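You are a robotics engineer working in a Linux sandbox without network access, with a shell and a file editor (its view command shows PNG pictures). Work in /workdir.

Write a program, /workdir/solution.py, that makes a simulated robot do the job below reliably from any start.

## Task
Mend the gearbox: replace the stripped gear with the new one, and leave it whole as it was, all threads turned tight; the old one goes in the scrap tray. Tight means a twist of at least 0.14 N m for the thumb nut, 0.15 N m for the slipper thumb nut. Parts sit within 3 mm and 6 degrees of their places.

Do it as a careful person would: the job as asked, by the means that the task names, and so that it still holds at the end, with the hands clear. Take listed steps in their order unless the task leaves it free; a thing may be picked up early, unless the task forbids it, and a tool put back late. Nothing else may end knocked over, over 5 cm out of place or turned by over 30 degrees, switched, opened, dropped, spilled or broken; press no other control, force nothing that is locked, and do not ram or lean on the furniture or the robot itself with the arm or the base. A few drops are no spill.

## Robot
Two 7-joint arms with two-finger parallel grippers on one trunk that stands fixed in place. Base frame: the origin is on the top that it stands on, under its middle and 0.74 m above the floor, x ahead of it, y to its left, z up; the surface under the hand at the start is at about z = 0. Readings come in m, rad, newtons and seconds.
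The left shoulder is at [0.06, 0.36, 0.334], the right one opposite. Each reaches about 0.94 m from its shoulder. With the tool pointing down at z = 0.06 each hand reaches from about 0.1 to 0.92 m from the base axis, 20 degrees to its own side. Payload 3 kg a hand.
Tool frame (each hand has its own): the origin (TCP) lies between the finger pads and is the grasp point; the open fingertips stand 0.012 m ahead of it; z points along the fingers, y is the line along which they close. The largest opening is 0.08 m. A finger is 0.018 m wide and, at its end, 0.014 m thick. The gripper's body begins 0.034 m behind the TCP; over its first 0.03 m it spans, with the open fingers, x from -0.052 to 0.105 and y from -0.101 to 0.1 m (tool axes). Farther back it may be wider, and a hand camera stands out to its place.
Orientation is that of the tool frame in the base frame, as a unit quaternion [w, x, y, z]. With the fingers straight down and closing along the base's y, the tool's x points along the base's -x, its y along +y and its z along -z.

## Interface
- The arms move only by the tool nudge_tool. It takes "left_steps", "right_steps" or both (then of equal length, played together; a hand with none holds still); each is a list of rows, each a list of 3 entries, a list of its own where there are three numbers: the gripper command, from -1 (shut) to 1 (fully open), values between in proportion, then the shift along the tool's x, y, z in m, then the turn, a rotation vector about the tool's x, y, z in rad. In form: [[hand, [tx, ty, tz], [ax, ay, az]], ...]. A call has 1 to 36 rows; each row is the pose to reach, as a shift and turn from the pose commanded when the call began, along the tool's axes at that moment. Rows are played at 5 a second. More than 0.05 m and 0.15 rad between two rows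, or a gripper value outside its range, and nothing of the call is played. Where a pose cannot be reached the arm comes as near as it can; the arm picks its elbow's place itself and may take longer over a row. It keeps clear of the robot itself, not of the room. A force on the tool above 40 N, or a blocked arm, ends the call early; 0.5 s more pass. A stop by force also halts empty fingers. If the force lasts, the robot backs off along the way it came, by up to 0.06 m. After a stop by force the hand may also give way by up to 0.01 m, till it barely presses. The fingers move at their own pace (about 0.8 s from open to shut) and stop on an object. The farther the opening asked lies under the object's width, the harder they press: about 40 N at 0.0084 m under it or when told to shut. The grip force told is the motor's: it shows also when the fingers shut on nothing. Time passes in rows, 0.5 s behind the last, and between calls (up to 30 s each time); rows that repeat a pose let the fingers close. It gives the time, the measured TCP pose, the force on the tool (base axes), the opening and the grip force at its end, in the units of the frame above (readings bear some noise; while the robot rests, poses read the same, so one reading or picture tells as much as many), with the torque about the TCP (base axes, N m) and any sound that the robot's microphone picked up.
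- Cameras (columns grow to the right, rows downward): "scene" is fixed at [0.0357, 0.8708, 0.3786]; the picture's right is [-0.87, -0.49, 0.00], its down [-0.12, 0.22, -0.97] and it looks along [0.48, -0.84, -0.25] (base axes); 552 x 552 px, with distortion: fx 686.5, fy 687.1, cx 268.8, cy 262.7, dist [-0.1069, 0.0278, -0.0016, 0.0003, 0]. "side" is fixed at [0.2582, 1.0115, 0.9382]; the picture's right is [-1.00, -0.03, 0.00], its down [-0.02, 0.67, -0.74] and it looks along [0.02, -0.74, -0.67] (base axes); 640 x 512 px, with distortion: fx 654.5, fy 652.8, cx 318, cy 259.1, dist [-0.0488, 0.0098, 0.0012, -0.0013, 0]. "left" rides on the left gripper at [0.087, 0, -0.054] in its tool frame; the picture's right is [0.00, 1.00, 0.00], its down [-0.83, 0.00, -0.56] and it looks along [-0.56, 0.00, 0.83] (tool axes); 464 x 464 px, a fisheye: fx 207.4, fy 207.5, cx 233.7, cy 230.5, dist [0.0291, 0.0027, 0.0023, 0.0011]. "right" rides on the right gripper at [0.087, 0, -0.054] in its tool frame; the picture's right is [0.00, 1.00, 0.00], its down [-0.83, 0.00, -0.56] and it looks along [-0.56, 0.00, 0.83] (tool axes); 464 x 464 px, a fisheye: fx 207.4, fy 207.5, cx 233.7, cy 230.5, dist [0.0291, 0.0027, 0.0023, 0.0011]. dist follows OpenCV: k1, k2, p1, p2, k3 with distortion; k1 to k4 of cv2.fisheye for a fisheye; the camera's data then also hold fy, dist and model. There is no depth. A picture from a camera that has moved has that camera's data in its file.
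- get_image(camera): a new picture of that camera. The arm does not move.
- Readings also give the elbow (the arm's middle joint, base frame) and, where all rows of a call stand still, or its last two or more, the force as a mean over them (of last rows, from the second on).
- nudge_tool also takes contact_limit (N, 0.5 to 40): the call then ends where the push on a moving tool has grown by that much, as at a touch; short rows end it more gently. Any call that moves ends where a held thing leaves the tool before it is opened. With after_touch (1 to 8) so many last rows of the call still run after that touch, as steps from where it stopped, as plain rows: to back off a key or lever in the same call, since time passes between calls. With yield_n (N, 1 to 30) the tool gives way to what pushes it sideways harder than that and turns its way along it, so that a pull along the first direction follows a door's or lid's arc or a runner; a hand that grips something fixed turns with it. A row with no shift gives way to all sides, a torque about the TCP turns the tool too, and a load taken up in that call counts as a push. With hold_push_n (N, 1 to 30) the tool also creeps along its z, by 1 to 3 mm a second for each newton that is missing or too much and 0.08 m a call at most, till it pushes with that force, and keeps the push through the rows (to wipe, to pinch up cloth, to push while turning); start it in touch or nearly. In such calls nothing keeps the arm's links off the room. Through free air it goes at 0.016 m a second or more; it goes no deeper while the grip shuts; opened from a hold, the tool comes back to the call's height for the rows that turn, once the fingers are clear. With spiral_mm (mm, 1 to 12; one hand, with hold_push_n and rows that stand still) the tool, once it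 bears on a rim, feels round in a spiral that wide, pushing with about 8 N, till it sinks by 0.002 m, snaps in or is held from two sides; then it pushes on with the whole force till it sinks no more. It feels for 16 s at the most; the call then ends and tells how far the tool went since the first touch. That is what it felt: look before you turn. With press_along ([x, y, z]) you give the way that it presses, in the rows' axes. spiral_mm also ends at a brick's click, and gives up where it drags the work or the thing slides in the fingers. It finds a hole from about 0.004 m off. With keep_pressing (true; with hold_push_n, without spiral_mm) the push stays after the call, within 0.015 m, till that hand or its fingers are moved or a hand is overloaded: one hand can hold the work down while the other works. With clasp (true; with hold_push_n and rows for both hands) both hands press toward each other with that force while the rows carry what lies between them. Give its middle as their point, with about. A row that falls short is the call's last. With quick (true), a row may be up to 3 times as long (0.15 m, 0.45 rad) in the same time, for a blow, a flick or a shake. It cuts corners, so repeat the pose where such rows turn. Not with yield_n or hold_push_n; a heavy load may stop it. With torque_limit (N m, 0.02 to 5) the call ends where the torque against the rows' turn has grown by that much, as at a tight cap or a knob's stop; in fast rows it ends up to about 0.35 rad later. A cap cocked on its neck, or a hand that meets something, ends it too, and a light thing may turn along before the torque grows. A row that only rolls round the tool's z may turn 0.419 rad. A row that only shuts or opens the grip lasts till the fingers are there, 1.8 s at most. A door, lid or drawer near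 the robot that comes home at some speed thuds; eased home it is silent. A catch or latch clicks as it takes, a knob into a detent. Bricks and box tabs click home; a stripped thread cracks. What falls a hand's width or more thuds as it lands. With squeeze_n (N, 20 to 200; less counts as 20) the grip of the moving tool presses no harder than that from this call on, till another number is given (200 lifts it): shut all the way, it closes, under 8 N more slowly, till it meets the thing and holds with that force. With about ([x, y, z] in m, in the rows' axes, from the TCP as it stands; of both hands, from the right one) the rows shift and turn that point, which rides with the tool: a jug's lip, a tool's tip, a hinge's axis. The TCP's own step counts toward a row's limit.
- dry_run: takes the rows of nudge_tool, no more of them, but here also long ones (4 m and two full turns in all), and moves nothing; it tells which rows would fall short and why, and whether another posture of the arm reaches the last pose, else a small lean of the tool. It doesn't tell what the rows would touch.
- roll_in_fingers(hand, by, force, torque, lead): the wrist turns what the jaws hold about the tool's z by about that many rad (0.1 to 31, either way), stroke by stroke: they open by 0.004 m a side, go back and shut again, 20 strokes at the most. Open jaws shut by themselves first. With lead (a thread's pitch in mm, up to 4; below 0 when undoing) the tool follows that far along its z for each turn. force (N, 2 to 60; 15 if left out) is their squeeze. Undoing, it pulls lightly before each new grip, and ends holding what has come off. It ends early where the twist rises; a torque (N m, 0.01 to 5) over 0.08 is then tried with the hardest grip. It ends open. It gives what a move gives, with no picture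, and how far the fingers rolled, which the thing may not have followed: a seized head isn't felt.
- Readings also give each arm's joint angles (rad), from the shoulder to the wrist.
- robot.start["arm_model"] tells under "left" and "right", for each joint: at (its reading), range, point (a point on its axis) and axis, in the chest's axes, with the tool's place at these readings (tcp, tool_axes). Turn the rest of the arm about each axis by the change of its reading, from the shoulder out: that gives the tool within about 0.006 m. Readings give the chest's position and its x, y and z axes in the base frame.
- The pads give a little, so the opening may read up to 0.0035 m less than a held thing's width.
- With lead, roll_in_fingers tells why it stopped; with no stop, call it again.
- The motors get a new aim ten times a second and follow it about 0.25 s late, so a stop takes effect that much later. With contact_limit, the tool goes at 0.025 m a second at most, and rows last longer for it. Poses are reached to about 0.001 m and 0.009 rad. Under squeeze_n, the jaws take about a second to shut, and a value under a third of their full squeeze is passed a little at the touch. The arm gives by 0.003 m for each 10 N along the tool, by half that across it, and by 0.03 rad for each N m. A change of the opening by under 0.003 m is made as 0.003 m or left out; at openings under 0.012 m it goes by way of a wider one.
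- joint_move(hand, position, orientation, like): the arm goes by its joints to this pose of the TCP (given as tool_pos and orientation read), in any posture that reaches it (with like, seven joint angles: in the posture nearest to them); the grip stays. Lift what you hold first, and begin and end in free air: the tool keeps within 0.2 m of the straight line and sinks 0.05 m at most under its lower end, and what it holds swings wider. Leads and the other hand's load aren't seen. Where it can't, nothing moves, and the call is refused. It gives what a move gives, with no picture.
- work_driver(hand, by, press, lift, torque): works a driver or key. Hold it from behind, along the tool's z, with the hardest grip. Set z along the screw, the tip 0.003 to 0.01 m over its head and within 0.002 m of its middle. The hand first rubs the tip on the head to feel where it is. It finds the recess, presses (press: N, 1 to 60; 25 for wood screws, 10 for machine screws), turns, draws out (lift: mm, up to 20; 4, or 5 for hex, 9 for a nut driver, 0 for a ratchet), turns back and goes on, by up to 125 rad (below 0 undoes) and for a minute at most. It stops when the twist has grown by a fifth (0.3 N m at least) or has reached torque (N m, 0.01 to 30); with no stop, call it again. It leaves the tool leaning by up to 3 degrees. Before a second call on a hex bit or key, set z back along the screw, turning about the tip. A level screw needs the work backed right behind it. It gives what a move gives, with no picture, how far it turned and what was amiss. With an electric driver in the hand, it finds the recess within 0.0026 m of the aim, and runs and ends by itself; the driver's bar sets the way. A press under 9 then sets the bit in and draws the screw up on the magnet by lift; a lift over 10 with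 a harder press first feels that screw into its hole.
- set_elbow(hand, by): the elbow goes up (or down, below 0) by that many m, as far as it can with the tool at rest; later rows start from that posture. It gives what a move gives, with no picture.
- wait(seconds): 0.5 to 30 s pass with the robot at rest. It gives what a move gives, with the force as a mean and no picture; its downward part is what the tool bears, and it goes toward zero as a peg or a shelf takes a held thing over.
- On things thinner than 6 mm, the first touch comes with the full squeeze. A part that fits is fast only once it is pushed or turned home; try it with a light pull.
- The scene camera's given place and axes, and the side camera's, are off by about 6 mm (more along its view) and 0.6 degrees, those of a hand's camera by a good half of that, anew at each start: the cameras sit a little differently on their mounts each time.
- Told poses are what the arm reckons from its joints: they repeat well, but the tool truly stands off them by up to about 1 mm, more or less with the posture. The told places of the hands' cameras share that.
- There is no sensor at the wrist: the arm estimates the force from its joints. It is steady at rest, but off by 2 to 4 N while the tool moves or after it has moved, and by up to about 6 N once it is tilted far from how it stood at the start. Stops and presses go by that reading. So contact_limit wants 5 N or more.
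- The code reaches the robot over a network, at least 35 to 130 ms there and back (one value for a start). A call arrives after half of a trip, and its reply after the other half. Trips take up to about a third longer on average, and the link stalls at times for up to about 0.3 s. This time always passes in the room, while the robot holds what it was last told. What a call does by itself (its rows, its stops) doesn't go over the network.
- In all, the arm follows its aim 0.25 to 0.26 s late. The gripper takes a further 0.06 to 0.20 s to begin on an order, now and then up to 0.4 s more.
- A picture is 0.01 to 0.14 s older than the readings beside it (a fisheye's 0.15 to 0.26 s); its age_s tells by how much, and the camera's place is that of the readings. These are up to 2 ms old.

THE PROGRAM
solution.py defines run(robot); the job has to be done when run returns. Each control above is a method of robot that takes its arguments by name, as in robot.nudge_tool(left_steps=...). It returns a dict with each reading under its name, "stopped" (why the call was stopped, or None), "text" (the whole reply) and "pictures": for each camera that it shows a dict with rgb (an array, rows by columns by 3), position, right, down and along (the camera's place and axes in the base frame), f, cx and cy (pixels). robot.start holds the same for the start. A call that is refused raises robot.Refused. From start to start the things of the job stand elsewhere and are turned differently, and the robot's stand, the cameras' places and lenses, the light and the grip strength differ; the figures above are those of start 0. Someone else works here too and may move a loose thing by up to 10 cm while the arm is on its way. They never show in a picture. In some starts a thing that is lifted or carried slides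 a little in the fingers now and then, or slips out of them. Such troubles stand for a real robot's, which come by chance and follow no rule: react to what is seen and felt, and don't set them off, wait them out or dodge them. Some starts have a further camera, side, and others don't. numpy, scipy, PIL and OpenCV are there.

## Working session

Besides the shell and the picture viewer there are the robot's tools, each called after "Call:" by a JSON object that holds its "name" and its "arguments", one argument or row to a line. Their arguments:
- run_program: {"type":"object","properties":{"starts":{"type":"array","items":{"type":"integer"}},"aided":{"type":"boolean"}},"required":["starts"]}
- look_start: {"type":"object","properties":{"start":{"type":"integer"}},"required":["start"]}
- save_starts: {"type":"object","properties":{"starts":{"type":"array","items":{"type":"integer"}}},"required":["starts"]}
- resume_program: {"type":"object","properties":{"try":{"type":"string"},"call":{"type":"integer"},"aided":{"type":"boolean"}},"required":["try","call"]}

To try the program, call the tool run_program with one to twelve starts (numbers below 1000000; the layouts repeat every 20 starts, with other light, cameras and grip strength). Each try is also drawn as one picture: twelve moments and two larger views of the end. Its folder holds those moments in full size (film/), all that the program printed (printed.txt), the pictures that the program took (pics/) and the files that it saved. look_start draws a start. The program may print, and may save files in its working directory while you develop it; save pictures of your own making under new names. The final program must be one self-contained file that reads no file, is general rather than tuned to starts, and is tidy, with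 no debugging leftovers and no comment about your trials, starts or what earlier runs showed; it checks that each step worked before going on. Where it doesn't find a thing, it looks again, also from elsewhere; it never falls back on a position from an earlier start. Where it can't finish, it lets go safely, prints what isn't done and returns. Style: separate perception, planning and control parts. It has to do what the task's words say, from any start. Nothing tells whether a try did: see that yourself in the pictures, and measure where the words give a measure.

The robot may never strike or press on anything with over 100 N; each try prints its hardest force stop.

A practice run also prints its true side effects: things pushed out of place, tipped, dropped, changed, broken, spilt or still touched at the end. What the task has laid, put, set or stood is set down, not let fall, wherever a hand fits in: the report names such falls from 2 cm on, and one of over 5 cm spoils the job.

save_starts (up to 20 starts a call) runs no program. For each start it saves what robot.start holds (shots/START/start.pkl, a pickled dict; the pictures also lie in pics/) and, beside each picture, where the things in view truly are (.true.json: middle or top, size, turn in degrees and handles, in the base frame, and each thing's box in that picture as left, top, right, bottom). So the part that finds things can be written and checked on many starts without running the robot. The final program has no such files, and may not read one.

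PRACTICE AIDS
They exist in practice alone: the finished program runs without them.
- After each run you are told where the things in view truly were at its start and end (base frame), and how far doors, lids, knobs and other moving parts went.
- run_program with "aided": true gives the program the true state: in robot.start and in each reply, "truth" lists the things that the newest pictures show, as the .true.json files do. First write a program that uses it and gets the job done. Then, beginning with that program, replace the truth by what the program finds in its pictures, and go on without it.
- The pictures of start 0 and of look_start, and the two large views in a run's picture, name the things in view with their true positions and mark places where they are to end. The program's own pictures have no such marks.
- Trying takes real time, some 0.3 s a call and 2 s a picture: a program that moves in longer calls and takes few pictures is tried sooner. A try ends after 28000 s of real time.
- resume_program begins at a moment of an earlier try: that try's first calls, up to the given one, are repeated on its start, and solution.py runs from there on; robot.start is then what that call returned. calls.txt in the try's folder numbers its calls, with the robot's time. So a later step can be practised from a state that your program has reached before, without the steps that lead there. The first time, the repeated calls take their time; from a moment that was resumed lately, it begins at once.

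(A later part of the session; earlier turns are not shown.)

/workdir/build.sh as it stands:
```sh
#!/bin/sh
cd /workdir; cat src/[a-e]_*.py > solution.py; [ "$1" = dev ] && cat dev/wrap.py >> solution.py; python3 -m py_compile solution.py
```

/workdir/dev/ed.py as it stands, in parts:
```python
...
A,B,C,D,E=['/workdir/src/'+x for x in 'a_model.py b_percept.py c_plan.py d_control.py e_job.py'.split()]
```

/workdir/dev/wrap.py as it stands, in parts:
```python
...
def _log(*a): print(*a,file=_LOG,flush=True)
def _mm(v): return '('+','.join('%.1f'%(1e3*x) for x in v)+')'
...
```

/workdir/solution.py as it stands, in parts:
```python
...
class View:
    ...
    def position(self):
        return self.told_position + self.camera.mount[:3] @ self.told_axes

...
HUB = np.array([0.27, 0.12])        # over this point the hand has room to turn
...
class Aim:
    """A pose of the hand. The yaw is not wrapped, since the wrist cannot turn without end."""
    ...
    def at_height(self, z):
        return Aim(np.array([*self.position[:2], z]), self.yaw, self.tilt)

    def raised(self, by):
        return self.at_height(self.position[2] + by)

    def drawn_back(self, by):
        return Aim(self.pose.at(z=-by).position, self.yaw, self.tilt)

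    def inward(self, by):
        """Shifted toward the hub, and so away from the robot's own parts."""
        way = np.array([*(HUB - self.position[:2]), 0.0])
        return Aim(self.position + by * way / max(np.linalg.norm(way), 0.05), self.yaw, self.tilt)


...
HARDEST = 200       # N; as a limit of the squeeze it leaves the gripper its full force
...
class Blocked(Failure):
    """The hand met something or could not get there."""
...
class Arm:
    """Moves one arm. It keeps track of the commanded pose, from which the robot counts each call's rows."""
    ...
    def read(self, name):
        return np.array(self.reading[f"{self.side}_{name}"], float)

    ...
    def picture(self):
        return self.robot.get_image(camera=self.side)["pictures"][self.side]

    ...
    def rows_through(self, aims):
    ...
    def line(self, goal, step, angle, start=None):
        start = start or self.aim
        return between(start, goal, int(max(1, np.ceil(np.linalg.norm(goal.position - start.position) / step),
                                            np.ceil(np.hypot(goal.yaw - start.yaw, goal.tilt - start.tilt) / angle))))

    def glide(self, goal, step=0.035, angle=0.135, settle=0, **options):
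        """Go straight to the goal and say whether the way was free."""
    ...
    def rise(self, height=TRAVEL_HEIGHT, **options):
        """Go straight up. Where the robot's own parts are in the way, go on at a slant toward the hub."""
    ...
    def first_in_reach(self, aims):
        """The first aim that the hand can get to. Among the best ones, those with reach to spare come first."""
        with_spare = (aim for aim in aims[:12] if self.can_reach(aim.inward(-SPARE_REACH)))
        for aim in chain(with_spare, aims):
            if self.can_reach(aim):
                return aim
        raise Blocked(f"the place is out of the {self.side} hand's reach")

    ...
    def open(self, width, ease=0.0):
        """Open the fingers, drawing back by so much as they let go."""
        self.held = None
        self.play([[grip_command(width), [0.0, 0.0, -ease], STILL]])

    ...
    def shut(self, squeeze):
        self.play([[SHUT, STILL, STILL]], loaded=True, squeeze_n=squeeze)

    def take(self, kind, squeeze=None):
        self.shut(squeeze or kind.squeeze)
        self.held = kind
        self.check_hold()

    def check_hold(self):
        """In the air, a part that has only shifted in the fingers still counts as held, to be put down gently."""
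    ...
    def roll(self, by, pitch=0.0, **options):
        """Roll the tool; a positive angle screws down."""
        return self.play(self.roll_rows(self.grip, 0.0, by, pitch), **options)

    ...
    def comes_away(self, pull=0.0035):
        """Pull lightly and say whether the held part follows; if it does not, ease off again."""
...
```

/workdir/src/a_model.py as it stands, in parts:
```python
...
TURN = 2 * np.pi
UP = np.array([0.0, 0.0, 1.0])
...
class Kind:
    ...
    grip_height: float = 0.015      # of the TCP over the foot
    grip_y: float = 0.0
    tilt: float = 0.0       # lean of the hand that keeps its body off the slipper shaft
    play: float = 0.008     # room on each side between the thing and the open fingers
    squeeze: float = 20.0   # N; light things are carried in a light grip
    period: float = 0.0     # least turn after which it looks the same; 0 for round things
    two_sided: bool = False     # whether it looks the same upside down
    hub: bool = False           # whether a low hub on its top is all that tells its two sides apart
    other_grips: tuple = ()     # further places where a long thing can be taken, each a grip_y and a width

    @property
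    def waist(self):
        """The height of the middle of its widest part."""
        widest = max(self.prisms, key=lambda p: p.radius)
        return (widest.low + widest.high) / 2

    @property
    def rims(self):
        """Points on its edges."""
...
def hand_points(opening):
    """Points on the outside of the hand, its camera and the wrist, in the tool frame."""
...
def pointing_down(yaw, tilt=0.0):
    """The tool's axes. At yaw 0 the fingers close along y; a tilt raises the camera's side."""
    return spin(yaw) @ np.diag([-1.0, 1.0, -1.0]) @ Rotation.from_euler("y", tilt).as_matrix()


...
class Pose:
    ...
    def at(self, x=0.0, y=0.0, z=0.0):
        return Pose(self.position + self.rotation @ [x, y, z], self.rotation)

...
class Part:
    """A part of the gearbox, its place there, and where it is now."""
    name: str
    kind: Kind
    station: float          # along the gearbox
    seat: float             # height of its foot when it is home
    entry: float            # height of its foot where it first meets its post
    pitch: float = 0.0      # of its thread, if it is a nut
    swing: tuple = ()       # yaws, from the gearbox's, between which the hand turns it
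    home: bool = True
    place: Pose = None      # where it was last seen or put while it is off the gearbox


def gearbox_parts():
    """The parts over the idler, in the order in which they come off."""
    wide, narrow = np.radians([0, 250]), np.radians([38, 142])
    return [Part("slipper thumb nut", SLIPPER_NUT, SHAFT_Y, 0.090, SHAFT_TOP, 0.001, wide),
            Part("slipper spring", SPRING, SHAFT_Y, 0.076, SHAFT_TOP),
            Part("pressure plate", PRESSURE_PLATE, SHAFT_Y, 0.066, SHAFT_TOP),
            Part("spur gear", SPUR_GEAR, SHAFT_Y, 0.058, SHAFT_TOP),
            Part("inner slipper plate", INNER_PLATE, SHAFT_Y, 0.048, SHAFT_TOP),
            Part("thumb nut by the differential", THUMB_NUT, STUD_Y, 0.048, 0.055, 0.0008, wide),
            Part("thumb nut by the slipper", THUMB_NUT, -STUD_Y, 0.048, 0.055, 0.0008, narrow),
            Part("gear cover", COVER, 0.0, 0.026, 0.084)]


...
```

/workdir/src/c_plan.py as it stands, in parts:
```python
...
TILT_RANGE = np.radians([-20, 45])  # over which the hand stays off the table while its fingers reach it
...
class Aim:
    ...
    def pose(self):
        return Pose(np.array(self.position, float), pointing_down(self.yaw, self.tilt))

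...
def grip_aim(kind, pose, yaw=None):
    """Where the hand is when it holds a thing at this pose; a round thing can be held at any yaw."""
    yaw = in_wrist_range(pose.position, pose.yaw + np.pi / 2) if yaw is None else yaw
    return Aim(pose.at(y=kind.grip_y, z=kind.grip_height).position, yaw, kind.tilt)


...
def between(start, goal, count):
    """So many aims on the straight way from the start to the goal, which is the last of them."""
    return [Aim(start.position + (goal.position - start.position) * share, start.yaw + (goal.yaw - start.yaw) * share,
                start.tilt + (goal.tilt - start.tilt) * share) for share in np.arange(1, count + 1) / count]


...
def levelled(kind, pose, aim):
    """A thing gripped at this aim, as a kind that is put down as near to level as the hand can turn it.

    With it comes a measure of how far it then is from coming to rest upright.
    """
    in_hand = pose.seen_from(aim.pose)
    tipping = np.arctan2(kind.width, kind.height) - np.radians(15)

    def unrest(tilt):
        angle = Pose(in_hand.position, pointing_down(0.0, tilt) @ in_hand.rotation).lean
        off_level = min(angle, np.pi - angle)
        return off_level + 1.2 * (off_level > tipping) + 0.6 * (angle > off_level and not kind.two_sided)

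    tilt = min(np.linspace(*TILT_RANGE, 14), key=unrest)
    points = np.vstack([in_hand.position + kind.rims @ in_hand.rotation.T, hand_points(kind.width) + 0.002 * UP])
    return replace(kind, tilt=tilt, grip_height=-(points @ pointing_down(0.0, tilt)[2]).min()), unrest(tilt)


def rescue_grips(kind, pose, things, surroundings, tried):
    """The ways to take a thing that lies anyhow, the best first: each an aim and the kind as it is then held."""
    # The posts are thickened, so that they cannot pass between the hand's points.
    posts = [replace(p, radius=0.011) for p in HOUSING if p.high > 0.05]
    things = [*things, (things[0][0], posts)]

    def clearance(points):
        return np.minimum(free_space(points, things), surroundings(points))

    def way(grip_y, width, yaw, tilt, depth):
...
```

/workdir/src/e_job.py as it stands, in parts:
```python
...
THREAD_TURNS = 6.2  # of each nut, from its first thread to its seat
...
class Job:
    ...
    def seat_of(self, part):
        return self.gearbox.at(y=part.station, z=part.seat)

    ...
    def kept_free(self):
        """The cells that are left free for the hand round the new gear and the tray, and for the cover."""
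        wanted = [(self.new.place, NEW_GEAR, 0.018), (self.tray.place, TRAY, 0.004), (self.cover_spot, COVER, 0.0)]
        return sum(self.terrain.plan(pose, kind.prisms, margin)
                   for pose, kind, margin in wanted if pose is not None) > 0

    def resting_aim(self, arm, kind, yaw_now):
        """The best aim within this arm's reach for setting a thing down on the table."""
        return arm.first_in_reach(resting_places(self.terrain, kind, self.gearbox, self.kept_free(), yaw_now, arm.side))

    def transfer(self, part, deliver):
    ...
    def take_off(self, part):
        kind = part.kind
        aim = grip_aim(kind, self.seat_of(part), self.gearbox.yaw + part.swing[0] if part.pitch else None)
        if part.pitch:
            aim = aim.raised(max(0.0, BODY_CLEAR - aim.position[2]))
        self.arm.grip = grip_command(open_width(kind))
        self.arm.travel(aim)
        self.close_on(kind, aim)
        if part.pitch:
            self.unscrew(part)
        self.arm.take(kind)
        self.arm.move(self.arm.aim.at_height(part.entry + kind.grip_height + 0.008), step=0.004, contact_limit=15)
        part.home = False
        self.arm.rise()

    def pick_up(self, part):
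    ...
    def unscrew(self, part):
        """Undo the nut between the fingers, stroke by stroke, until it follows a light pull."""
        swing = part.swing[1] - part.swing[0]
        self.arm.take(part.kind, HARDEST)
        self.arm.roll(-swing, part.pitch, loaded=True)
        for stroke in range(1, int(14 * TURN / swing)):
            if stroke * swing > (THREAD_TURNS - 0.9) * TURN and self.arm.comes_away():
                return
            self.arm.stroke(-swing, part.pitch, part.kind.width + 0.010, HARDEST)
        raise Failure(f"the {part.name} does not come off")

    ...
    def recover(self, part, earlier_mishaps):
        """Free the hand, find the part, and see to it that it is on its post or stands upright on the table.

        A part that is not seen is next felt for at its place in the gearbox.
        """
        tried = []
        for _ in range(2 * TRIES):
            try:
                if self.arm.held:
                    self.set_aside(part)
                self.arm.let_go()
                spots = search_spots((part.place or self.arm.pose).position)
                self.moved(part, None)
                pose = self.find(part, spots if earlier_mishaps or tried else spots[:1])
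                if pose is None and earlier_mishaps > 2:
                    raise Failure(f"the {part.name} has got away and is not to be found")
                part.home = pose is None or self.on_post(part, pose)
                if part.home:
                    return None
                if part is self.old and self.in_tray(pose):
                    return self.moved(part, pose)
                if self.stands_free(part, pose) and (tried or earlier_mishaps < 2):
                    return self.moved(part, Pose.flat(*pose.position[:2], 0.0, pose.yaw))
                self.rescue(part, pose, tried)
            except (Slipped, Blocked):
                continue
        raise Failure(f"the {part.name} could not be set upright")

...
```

```bash
cd /workdir && ls dev keep; wc -l runs/045_start341/calls.txt; tail -5 runs/045_start341/calls.txt; cat dev/sheet.py
```

```text
dev:
base.py
camutil.py
ch1.py
ch2.py
col1.py
drops.py
e1.py
e10.py
e2.py
e3.py
e4.py
e5.py
e6.py
e7.py
e8.py
e9.py
ed.py
fk.py
lint.py
p1.py
p10.py
p11.py
p2.py
p3.py
p4.py
p5.py
p6.py
p7.py
p8.py
p9.py
probe.sh
r1.py
r2.py
r3.py
r4.py
r5.py
r6.py
r7.py
r8.py
rec.py
s1.py
seq.py
sheet.py
sum.py
t1.py
t10.py
t11.py
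t12.py
t13.py
t14.py
t15.py
t16.py
t17.py
t18.py
t19.py
t2.py
t20.py
t21.py
t22.py
t23.py
t23b.py
t24.py
t25.py
t26.py
t3.py
t4.py
t5.py
t6.py
t7.py
t8.py
t9.py
t_common.py
t_drop.py
tidy1.py
tidy2.py
v1.py
wrap.py

keep:
solution_021.py
solution_032.py
solution_035.py
solution_036.py
solution_040.py
solution_041.py
solution_045.py
src_021
src_023
src_030
src_032
src_033
src_035
src_036
src_040
src_041
src_045
508 runs/045_start341/calls.txt
504 526.0 s dry_run
505 529.8 s nudge_tool
506 531.0 s nudge_tool
507 532.4 s nudge_tool
508 533.7 s nudge_tool
import glob,cv2,numpy as np,sys
run,lo,hi=sys.argv[1],int(sys.argv[2]),int(sys.argv[3])
fs=[f for f in sorted(glob.glob(f'runs/{run}/pics/*_right.png')) if '000_' not in f]
ims=[]
for i,f in list(enumerate(fs))[lo:hi]:
    im=cv2.resize(cv2.imread(f),(400,400))
    cv2.putText(im,f'{i} {f.split("/")[-1][:3]}',(5,20),0,0.6,(0,255,255),2); ims.append(im)
while len(ims)%4: ims.append(np.zeros_like(ims[0]))
cv2.imwrite('/tmp/sheets/s.png',np.vstack([np.hstack(ims[i:i+4]) for i in range(0,len(ims),4)])); print(len(fs))
```

```bash
cd /workdir && cat runs/045_start344/printed.txt; python3 dev/sheet.py 045_start344 36 52; ls runs/045_start344/pics | grep png | tr '\n' ' '
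```

```text
Starting over with the spur gear: the fingers are empty.
Starting over with the slipper thumb nut: the slipper thumb nut does not go home.
Starting over with the slipper thumb nut: the part sits askew in the fingers.
Starting over with the slipper thumb nut: the part sits askew in the fingers.
The gearbox is mended and the stripped gear is in the scrap tray.
56
000_left.png 000_right.png 000_scene.png 000_side.png 009_right.png 012_right.png 016_right.png 019_right.png 025_right.png 028_right.png 031_right.png 035_right.png 075_right.png 096_right.png 115_right.png 133_right.png 155_right.png 190_right.png 239_right.png 256_right.png 273_right.png 278_right.png 284_right.png 299_right.png 306_right.png 320_right.png 326_right.png 378_right.png 387_right.png 446_right.png 452_right.png 467_right.png 475_right.png 485_right.png 489_right.png 493_right.png 497_right.png 505_right.png 518_right.png 524_right.png 537_right.png 543_right.png 555_right.png 563_right.png 585_right.png 589_right.png 593_right.png 597_right.png 643_right.png 647_right.png 651_right.png 655_right.png 673_right.png 677_right.png 681_right.png 685_right.png 738_right.png 741_right.png 744_right.png 748_right.png 
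```

View /tmp/sheets/s.png

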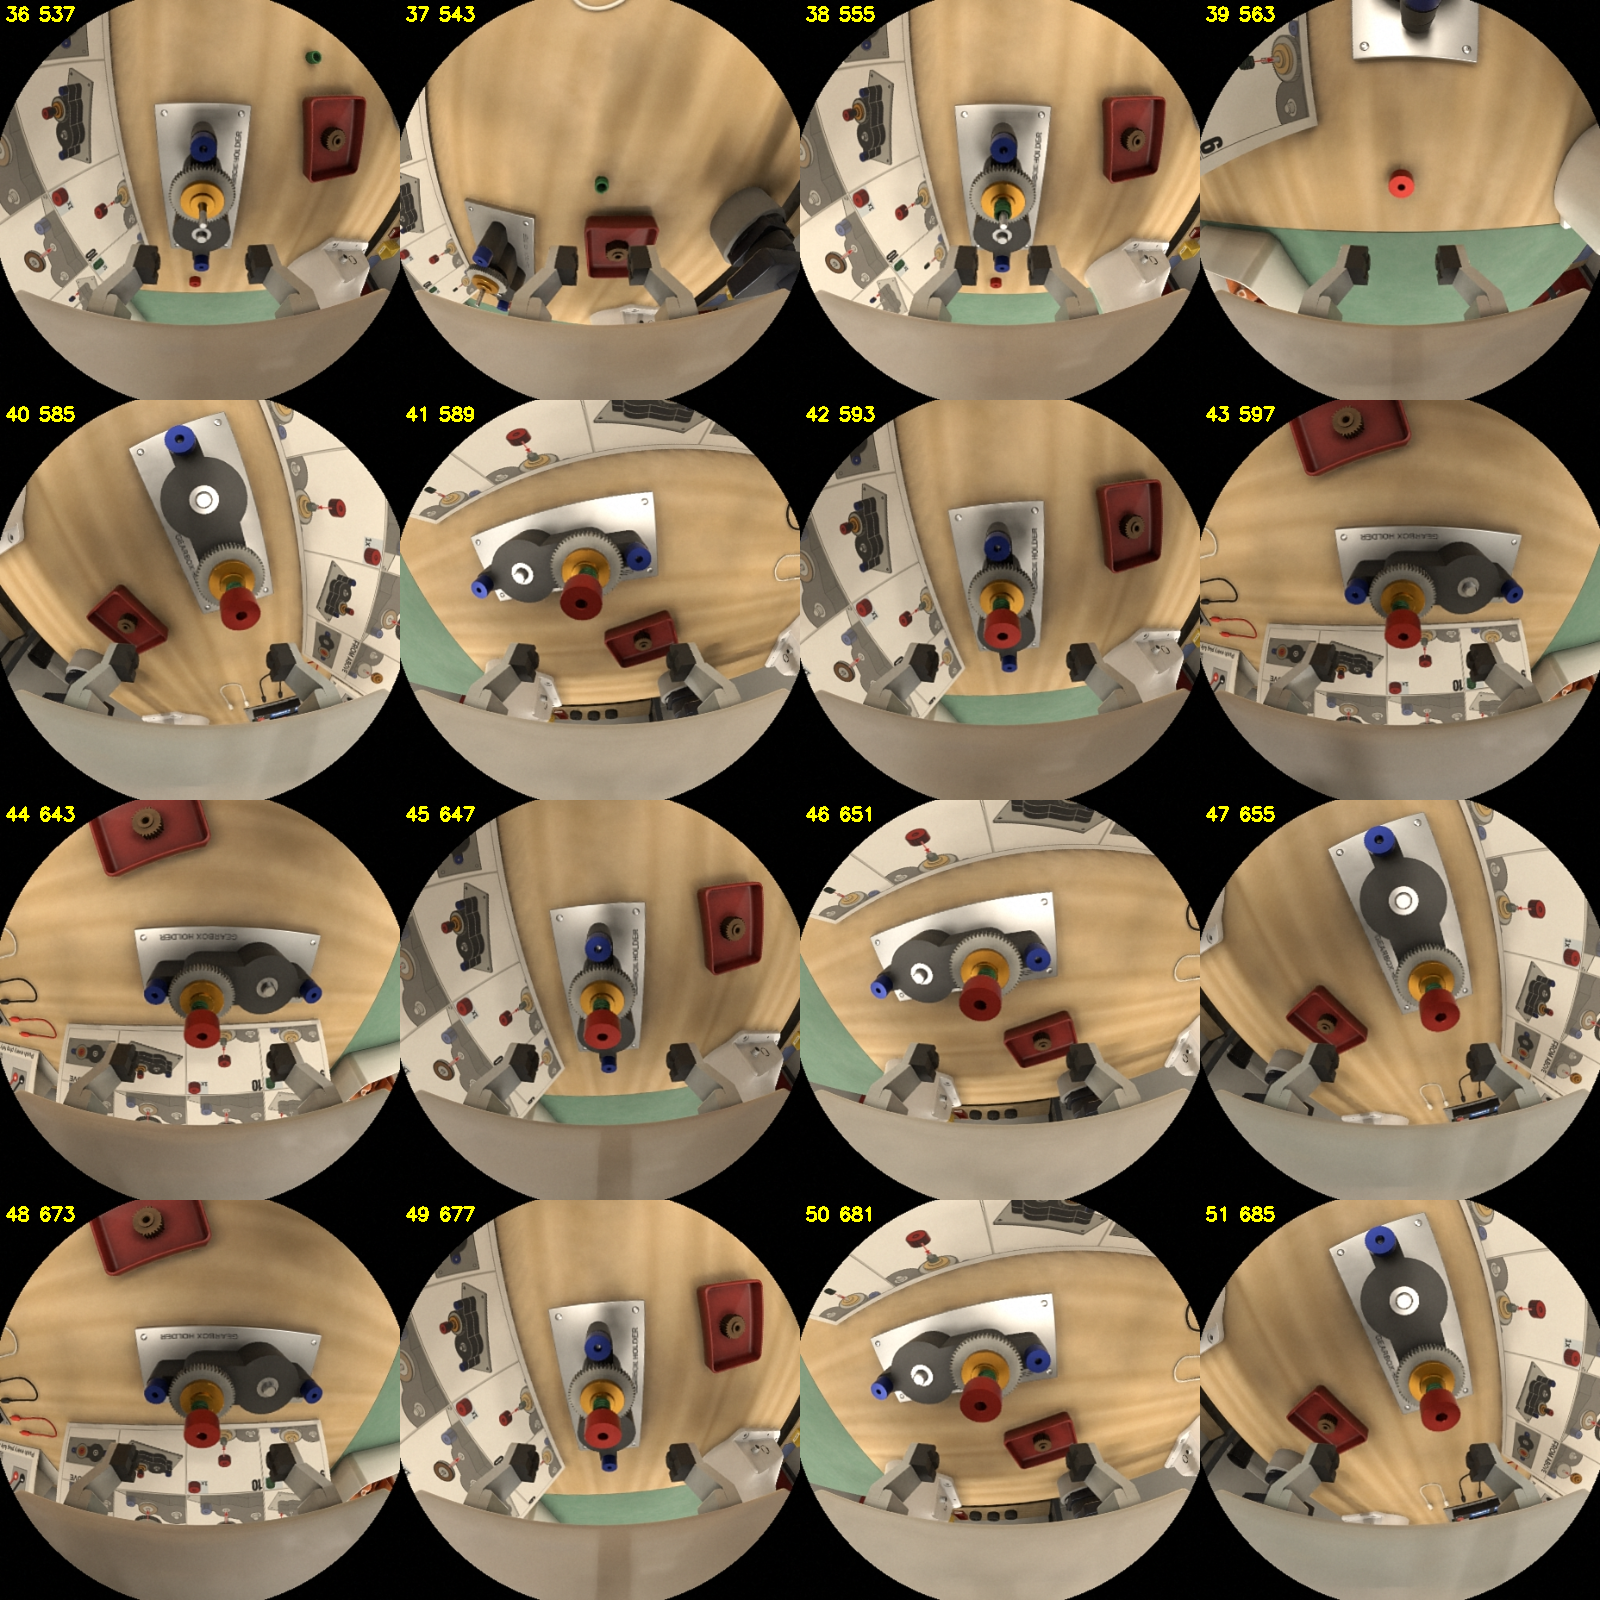

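```bash
cd /workdir && awk '{print}' runs/045_start344/calls.txt | sed -n '480,650p' | awk '{printf "%s:%s:%s  ", $1,$2,substr($4,1,5)} END {print ""}'; cat dev/probe.sh; cat dev/p4.py | head -80
```

```text
480:876.6:nudge  481:884.2:nudge  482:885.3:nudge  483:886.7:nudge  484:886.7:get_i  485:887.1:dry_r  486:887.3:dry_r  487:887.4:dry_r  488:888.7:nudge  489:889.8:nudge  490:889.9:get_i  491:891.3:nudge  492:892.7:nudge  493:894.4:nudge  494:895.8:nudge  495:896.0:dry_r  496:897.5:nudge  497:898.3:nudge  498:899.5:nudge  499:908.0:nudge  500:909.2:nudge  501:910.5:nudge  502:910.6:get_i  503:911.1:dry_r  504:911.3:dry_r  505:911.4:dry_r  506:912.6:nudge  507:913.4:nudge  508:915.1:nudge  509:916.2:nudge  510:916.3:get_i  511:917.8:nudge  512:919.4:nudge  513:920.9:nudge  514:922.3:nudge  515:922.4:dry_r  516:927.0:nudge  517:927.7:nudge  518:928.5:nudge  519:929.7:nudge  520:935.0:nudge  521:939.3:nudge  522:948.5:nudge  523:949.0:dry_r  524:949.1:dry_r  525:950.0:nudge  526:951.5:nudge  527:952.8:nudge  528:953.0:dry_r  529:953.1:dry_r  530:954.3:nudge  531:954.4:get_i  532:954.9:dry_r  533:955.0:dry_r  534:957.0:nudge  535:957.0:get_i  536:957.5:dry_r  537:957.7:dry_r  538:959.7:nudge  539:959.7:get_i  540:960.1:dry_r  541:960.3:dry_r  542:962.2:nudge  543:962.3:get_i  544:976.8:dry_r  545:978.0:nudge  546:978.8:nudge  547:980.4:nudge  548:981.3:nudge  549:983.5:nudge  550:987.2:nudge  551:989.1:nudge  552:990.4:nudge  553:991.1:nudge  554:991.9:nudge  555:992.7:nudge  556:993.4:nudge  557:994.2:nudge  558:994.9:nudge  559:995.7:nudge  560:996.4:nudge  561:997.2:nudge  562:998.0:nudge  563:998.7:nudge  564:999.5:nudge  565:1000.2:nudge  566:1001.0:nudge  567:1001.7:nudge  568:1002.5:nudge  569:1002.7:dry_r  570:1004.0:nudge  571:1004.7:nudge  572:1005.5:nudge  573:1006.2:nudge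  574:1007.0:nudge  575:1007.8:nudge  576:1008.5:nudge  577:1009.2:nudge  578:1010.0:nudge  579:1010.8:nudge  580:1011.5:nudge  581:1012.3:nudge  582:1013.0:nudge  583:1013.8:nudge  584:1014.5:nudge  585:1015.3:nudge  586:1015.4:dry_r  587:1017.6:nudge  588:1017.7:get_i  589:1018.2:dry_r  590:1018.3:dry_r  591:1020.2:nudge  592:1020.3:get_i  593:1020.7:dry_r  594:1020.8:dry_r  595:1022.8:nudge  596:1022.8:get_i  597:1023.4:dry_r  598:1023.5:dry_r  599:1025.4:nudge  600:1025.5:get_i  601:1037.9:dry_r  602:1041.5:nudge  603:1042.3:nudge  604:1043.8:nudge  605:1045.0:nudge  606:1047.7:nudge  607:1054.1:nudge  608:1058.5:nudge  609:1060.6:nudge  610:1062.4:nudge  611:1063.6:nudge  612:1064.4:nudge  613:1066.6:nudge  614:1066.8:dry_r  615:1066.9:dry_r  616:1068.5:nudge  617:1068.5:get_i  618:1068.9:dry_r  619:1069.1:dry_r  620:1071.0:nudge  621:1071.1:get_i  622:1071.6:dry_r  623:1071.8:dry_r  624:1073.7:nudge  625:1073.8:get_i  626:1074.2:dry_r  627:1074.3:dry_r  628:1076.3:nudge  629:1076.3:get_i  630:1090.9:dry_r  631:1094.4:nudge  632:1095.2:nudge  633:1096.5:nudge  634:1097.5:nudge  635:1100.2:nudge  636:1106.4:nudge  637:1112.5:nudge  638:1118.7:nudge  639:1124.9:nudge  640:1131.2:nudge  641:1137.6:nudge  642:1143.2:nudge  643:1144.1:nudge  644:1145.4:nudge  645:1146.3:nudge  646:1147.1:nudge  647:1147.2:dry_r  648:1148.2:nudge  649:1152.4:nudge  650:1153.4:nudge  
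#!/bin/sh
# usage: probe.sh file.py  -> solution.py = dev build + probe (which redefines run)
cd /workdir; ./build.sh dev; cat "$1" >> solution.py; python3 -m py_compile solution.py

# fault injection: flips by hand-over and deliberate drops
_rng=None; _PLAN={}
_glide=Arm.glide
def _g(self,goal,**k):
    J=_ST['job']; p=_PLAN.get('now')
    if p and self.held and self.side=='right' and self.height>0.125 and goal.position[2]>0.125:
        post=J.seat_of(p[0]).position[:2]; a,b=self.aim.position[:2],goal.position[:2]
        if np.linalg.norm(a-b)>0.03:
            S=[s for s in between(self.aim,goal,60) if abs(np.linalg.norm(s.position[:2]-post)-p[1])<0.006]
            if S:
                _PLAN['now']=None; held=self.held; _glide(self,S[0]); self.open(0.08); self.shut(20); self.held=held; _log('INJECT drop',p[0].name,_mm(S[0].position)); self.check_hold()
    return _glide(self,goal,**k)
Arm.glide=_g
def _flip(J,part):
    k=part.kind; J.take_off(part) if part.home else J.pick_up(part)
    P=held_pose(k,J.arm.aim); P=P.turned(np.pi*P.rotation[:,1],k.waist); _log('INJECT flip',part.name)
    J.turn_over(part,P.seen_from(J.arm.pose)); J.recover(part,0)
_tr=Job.transfer
def _t(J,part,deliver):
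    key=(part.name,'off' if part.home else 'on')
    if key in _PLAN['flips']: _flip(J,part)
    _PLAN['now']=(part,_rng.uniform(0.008,0.06)) if key in _PLAN['drops'] else None
    try: return _tr(J,part,deliver)
    finally: _PLAN['now']=None
Job.transfer=_t
_sv=Job.survey
def _s(J):
    _sv(J)
    if _PLAN['first']: _flip(J,J.new)
Job.survey=_s
_run2=run
def run(robot):
    global _rng
    _rng=np.random.default_rng(int(abs(robot.start['left_tool_pos'][0])*1e4)+SEED)
    names=[p.name for p in gearbox_parts()]; keys=[(n,'off') for n in names+['stripped gear']]+[(n,'on') for n in names+['new gear']]
    _PLAN['drops']=[keys[i] for i in _rng.permutation(len(keys))[:NDROP]]
    _PLAN['flips']=[(['pressure plate','inner slipper plate','gear cover'][_rng.integers(3)],'off')] if FLIPS else []; _PLAN['first']=FLIPS>1
    _log('PLAN',_PLAN); _run2(robot)
SEED,NDROP,FLIPS=3,2,1
```

```bash
cd /workdir && cat > dev/p12.py <<'EOF'

def run(robot):
    arm=Arm(robot,'right'); a=arm.aim
    print('pos',a.position,np.degrees([a.yaw,a.tilt]),'open',arm.opening,'joints',arm.read('joint angles'),'left',robot.start['left_joint angles'])
    def dry(name,aims):
        pts=[x for s,g in zip([arm.aim,*aims],aims) for x in arm.line(g,1.0,1.0,s)]
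        print(name,'->',robot.dry_run(right_steps=arm.rows_through(pts))['text'][:420])
    dry('stay',[a]); dry('up2',[a.raised(0.02)]); dry('up',[a.at_height(0.135)]); dry('up in',[a.inward(0.03).at_height(0.135)])
    dry('up,hub',[a.at_height(0.135),Aim(np.array([*HUB,0.135]),a.yaw,a.tilt)])
    dry('hub',[Aim(np.array([*HUB,0.135]),a.yaw,a.tilt)])
    dry('up,hub level',[a.at_height(0.135),Aim(np.array([*HUB,0.135]),a.yaw,0.0)])
    dry('back',[a.drawn_back(0.05)])
    dry('up,hub,turn',[a.at_height(0.135),Aim(np.array([*HUB,0.135]),a.yaw,a.tilt),Aim(np.array([*HUB,0.135]),np.pi/2,0.0)])
    arm.picture(); robot.get_image(camera='scene')
    try:
        arm.rise(); a=arm.aim
        print('risen',a.position,np.degrees([a.yaw,a.tilt]),arm.read('joint angles'))
        dry('hub',[Aim(np.array([*HUB,0.135]),a.yaw,a.tilt)])
        arm.glide(Aim(np.array([*HUB,0.135]),a.yaw,a.tilt)); a=arm.aim
        print('glided',a.position,np.degrees([a.yaw,a.tilt]),arm.read('joint angles'),arm.reading['stopped'])
        dry('turn',[Aim(np.array([*HUB,0.135]),np.pi/2,0.0)])
    except Failure as e: print('fail',e)
EOF
./build.sh; cat dev/p12.py >> solution.py; python3 -m py_compile solution.py
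```

```text
(no output)
```

Call:
{"name": "resume_program", "arguments": {
  "try": "045_start341",
  "call": 324,
  "aided": true
}}

```text
start 341: the program ran to its end; ended at 511 s after 15 calls; force stops 0; side effects: gb worn was dropped, not set down; picture: runs/046_start341/film.png
truly, at the start (base frame, m): differential gear middle [0.31, 0.294, 0.034], turned -90.0 degrees; new gear middle [0.17, 0.014, 0.009], turned -155.0 degrees; gear cover middle [0.31, 0.265, 0.037], turned -90.0 degrees; inner slipper plate middle [0.31, 0.231, 0.053], turned -90.0 degrees; slipper spur gear middle [0.31, 0.231, 0.062], turned -90.0 degrees; pressure plate middle [0.31, 0.231, 0.071], turned -90.0 degrees; slipper spring middle [0.31, 0.231, 0.083], turned -90.0 degrees; thumb nut middle [0.31, 0.34, 0.055], turned -90.0 degrees; thumb nut middle [0.31, 0.19, 0.055], turned -90.0 degrees; slipper thumb nut middle [0.31, 0.231, 0.097], turned -90.0 degrees; scrap tray top [0.159, 0.178, 0.004], turned 112.0 degrees; gearbox leaflet middle [0.53, 0.287, 0.133], turned -86.0 degrees; orange t-shirt middle [0.601, 0.69, 0.039], its own corners (two of the hem, then the upper outer ends) [[0.681, 0.686, 0.006], [0.606, 0.667, 0.005], [0.584, 0.789, 0.005], [0.662, 0.617, 0.007]], the middle of its top edge [0.51, 0.743, 0.005], 17% lying open; red lead middle [0.425, -0.094, 0.003]; laundry tub middle [0.61, 0.7, 0.045], turned -90.0 degrees; red plug middle [0.447, -0.17, 0.006], turned -179.0 degrees
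truly, at the end (base frame, m): differential gear middle [0.31, 0.294, 0.034], turned -90.0 degrees; new gear middle [0.17, 0.014, 0.009], turned -155.0 degrees; gear cover middle [0.361, 0.09, 0.011], turned 60.0 degrees; slipper spur gear middle [0.409, 0.02, 0.004], turned -90.0 degrees; pressure plate middle [0.259, 0.05, 0.005], turned -90.0 degrees; slipper spring middle [0.22, 0.099, 0.007], turned -90.0 degrees; thumb nut middle [0.259, -0.01, 0.007], turned -7.0 degrees; thumb nut middle [0.17, 0.08, 0.007], turned -48.0 degrees; slipper thumb nut middle [0.29, 0.1, 0.007], turned -34.0 degrees; stripped gear middle [0.23, 0.301, 0.014], turned -109.0 degrees; scrap tray top [0.159, 0.178, 0.004], turned 112.0 degrees; scrap tray middle [0.159, 0.178, 0.011], turned 112.0 degrees; white lead middle [0.245, -0.094, 0.003]; black lead middle [0.335, -0.094, 0.003]; red lead middle [0.425, -0.094, 0.003]; gearbox leaflet middle [0.53, 0.287, 0.133], turned -86.0 degrees
pos [0.2453 0.3163 0.0862] [170.00318688  -9.0783282 ] open 0.0278 joints [ 0.681  0.983  0.757  1.517 -0.579  0.929 -1.407] left [0.782, -0.504, -0.778, 1.745, -0.351, 1.758, -0.002]
stay -> every row is in reach
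up2 -> every row is in reach
up -> every row is in reach
up in -> every row is in reach
up,hub -> every row is in reach
hub -> every row is in reach
up,hub level -> every row is in reach
back -> every row is in reach
up,hub,turn -> every row is in reach
risen [0.2453 0.3157 0.1346] [170.03320251  -9.16546293] [ 0.644  0.902  0.805  1.539 -0.539  0.979 -1.417]
hub -> every row is in reach
glided [0.2694  0.1196  0.13485] [169.94214933  -8.97074106] [ 0.094  0.501  1.011  2.276 -0.44   0.681 -1.552] None
turn -> every row is in reach
```

```bash
cd /workdir && cat dev/ed.py && python3 - <<'EOF'
import re
def sub(path, old, new):
    s=open(path).read(); assert s.count(old)==1,(path,old,s.count(old)); open(path,'w').write(s.replace(old,new))
sub('src/a_model.py','''    other_grips: tuple = ()     # further places where a long thing can be taken, each a grip_y and a width
''','''    other_grips: tuple = ()     # further places where a long thing can be taken, each a grip_y and a width
    other_stances: tuple = ()   # further ways to put it down where room is short, each a tilt and a grip_height
''')
sub('src/a_model.py','''    home: bool = True
''','''    home: bool = True
    lift: float = 0.0       # how far over its seat it was found on its post
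''')
sub('src/c_plan.py','''    tipping = np.arctan2(kind.width, kind.height) - np.radians(15)

    def unrest(tilt):
        angle = Pose(in_hand.position, pointing_down(0.0, tilt) @ in_hand.rotation).lean
        off_level = min(angle, np.pi - angle)
        return off_level + 1.2 * (off_level > tipping) + 0.6 * (angle > off_level and not kind.two_sided)

    tilt = min(np.linspace(*TILT_RANGE, 14), key=unrest)
    points = np.vstack([in_hand.position + kind.rims @ in_hand.rotation.T, hand_points(kind.width) + 0.002 * UP])
    return replace(kind, tilt=tilt, grip_height=-(points @ pointing_down(0.0, tilt)[2]).min()), unrest(tilt)
''','''    points = np.vstack([in_hand.position + kind.rims @ in_hand.rotation.T, hand_points(kind.width) + 0.002 * UP])
    tipping = np.arctan2(kind.width, kind.height) - np.radians(15)

    def stance(tilt):
        axes = pointing_down(0.0, tilt)
        angle = Pose(in_hand.position, axes @ in_hand.rotation).lean
        off_level = min(angle, np.pi - angle)
        unrest = off_level + 1.2 * (off_level > tipping) + 0.6 * (angle > off_level and not kind.two_sided)
        return unrest, (tilt, -(points @ axes[2]).min())

    unrests, ((tilt, grip_height), *others) = zip(*sorted(map(stance, np.linspace(*TILT_RANGE, 14))))
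    return replace(kind, tilt=tilt, grip_height=grip_height, other_stances=tuple(others)), unrests[0]
''')
sub('src/e_job.py','''        return arm.first_in_reach(resting_places(self.terrain, kind, self.gearbox, self.kept_free(), yaw_now, arm.side))
''','''        for tilt, grip_height in ((kind.tilt, kind.grip_height), *kind.other_stances):
            held = replace(kind, tilt=tilt, grip_height=grip_height)
            places = resting_places(self.terrain, held, self.gearbox, self.kept_free(), yaw_now, arm.side)
            with suppress(Blocked):
                return arm.first_in_reach(places)
        raise Blocked(f"there is no free place within the {arm.side} hand's reach")
''')
sub('src/e_job.py','''        kind = part.kind
        aim = grip_aim(kind, self.seat_of(part), self.gearbox.yaw + part.swing[0] if part.pitch else None)
''','''        kind, pose = part.kind, self.seat_of(part).at(z=part.lift)
        aim = grip_aim(kind, pose, self.gearbox.yaw + part.swing[0] if part.pitch else None)
''')
sub('src/e_job.py','''        part.home = False
        self.arm.rise()
''','''        part.home, part.lift = False, 0.0
        self.arm.rise()
''')
sub('src/e_job.py','''        self.arm.take(part.kind, HARDEST)
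        self.arm.roll(-swing, part.pitch, loaded=True)
        for stroke in range(1, int(14 * TURN / swing)):
            if stroke * swing > (THREAD_TURNS - 0.9) * TURN and self.arm.comes_away():
''','''        self.arm.take(part.kind, HARDEST)
        if part.lift and self.arm.comes_away():
            return
        self.arm.roll(-swing, part.pitch, loaded=True)
        for stroke in range(1, int(14 * TURN / swing)):
            if (part.lift or stroke * swing > (THREAD_TURNS - 0.9) * TURN) and self.arm.comes_away():
''')
sub('src/e_job.py','''                if part.home:
                    return None
''','''                if part.home:
                    part.lift = max(pose.position[2] - part.seat, 0.0) if pose and part.pitch else 0.0
                    return None
''')
EOF
cat > dev/p13.py <<'EOF'

# fault injection: drops while the table is crowded, and nuts left loose on their posts
_rng=None; _PLAN={}
_glide=Arm.glide
def _g(self,goal,**k):
    J=_ST['job']; p=_PLAN.get('now')
    if p and self.held and self.side=='right' and self.height>0.125 and goal.position[2]>0.125:
        post=J.seat_of(p[0]).position[:2]; a,b=self.aim.position[:2],goal.position[:2]
        if np.linalg.norm(a-b)>0.03:
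            S=[s for s in between(self.aim,goal,60) if abs(np.linalg.norm(s.position[:2]-post)-p[1])<0.006]
            if S:
                _PLAN['now']=None; held=self.held; _glide(self,S[0]); self.open(0.08); self.shut(20); self.held=held; _log('INJECT drop',p[0].name,_mm(S[0].position)); self.check_hold()
    return _glide(self,goal,**k)
Arm.glide=_g
_st=Job.start_thread
def _st2(J,part,home,swing):
    if part.name in _PLAN['loose']:
        _PLAN['loose'].remove(part.name); a=J.arm; held=a.held; mode=_rng.integers(3)
        if mode==1: a.roll(swing,hold_push_n=4)
        if mode==2: a.glide(replace(a.aim.raised(0.0015),tilt=np.radians(7)))
        _log('INJECT loose',part.name,mode); a.open(0.05); a.rise(); a.shut(20); a.held=held; a.check_hold()
    return _st(J,part,home,swing)
Job.start_thread=_st2
_rp=resting_places
def resting_places(terrain,kind,*a,**k):
    r=_rp(terrain,kind,*a,**k)
    if kind.other_stances:
        if _PLAN['short'] and kind.tilt>np.radians(32): r=[]
        _log('  STANCE tilt %.0f gh %.1f places %d'%(np.degrees(kind.tilt),1e3*kind.grip_height,len(r)))
    return r
_tr=Job.transfer
def _t(J,part,deliver):
    key=(part.name,'off' if part.home else 'on')
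    _PLAN['now']=(part,_rng.uniform(0.03,0.10)) if key in _PLAN['drops'] else None
    try: return _tr(J,part,deliver)
    finally: _PLAN['now']=None
Job.transfer=_t
_run2=run
def run(robot):
    global _rng
    _rng=np.random.default_rng(int(abs(robot.start['left_tool_pos'][0])*1e4)+5)
    late=[('thumb nut by the slipper','off'),('new gear','on'),('thumb nut by the slipper','on')]
    _PLAN['drops']=[('stripped gear','off'),late[_rng.integers(3)]]
    _PLAN['loose']=['slipper thumb nut',['thumb nut by the slipper','thumb nut by the differential'][_rng.integers(2)]]
    _PLAN['short']=bool(_rng.integers(2))
    _log('PLAN',_PLAN); _run2(robot)
EOF
./build.sh; python3 dev/lint.py; diff solution.py keep/solution_045.py | wc -l
python3 - <<'EOF'
import importlib.util,numpy as np,time,sys
def load(p,n):
    s=importlib.util.spec_from_file_location(n,p); m=importlib.util.module_from_spec(s); sys.modules[n]=m; s.loader.exec_module(m); return m
A=load('/workdir/solution.py','A'); B=load('/workdir/keep/solution_045.py','B')
rng=np.random.default_rng(0)
from scipy.spatial.transform import Rotation
for i in range(300):
    R=Rotation.random(random_state=i).as_matrix(); p=rng.normal(0,0.003,3); y,t=rng.uniform(0,4),rng.uniform(-.3,.8)
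    k=['OLD_GEAR','NEW_GEAR','COVER','SPRING'][i%4]
    a=A.levelled(getattr(A,k),A.Pose(p,R),A.Aim(np.zeros(3),y,t)); b=B.levelled(getattr(B,k),B.Pose(p,R),B.Aim(np.zeros(3),y,t))
    assert abs(a[1]-b[1])<1e-9 and a[0].tilt==b[0].tilt and abs(a[0].grip_height-b[0].grip_height)<1e-12
print('same first stance',len(a[0].other_stances))
EOF
dev/probe.sh dev/p13.py
```

```text
def sub(f,a,b,n=1):
    s=open(f).read(); assert s.count(a)>=1,(f,a); open(f,'w').write(s.replace(a,b) if n==0 else s.replace(a,b,n))
def between(f,a,b,new):
    s=open(f).read(); i=s.index(a); j=s.index(b,i) if b else len(s); open(f,'w').write(s[:i]+new+s[j:])
A,B,C,D,E=['/workdir/src/'+x for x in 'a_model.py b_percept.py c_plan.py d_control.py e_job.py'.split()]
unused def run 1783
long lines >120: 0 max 120
53
same first stance 13
```

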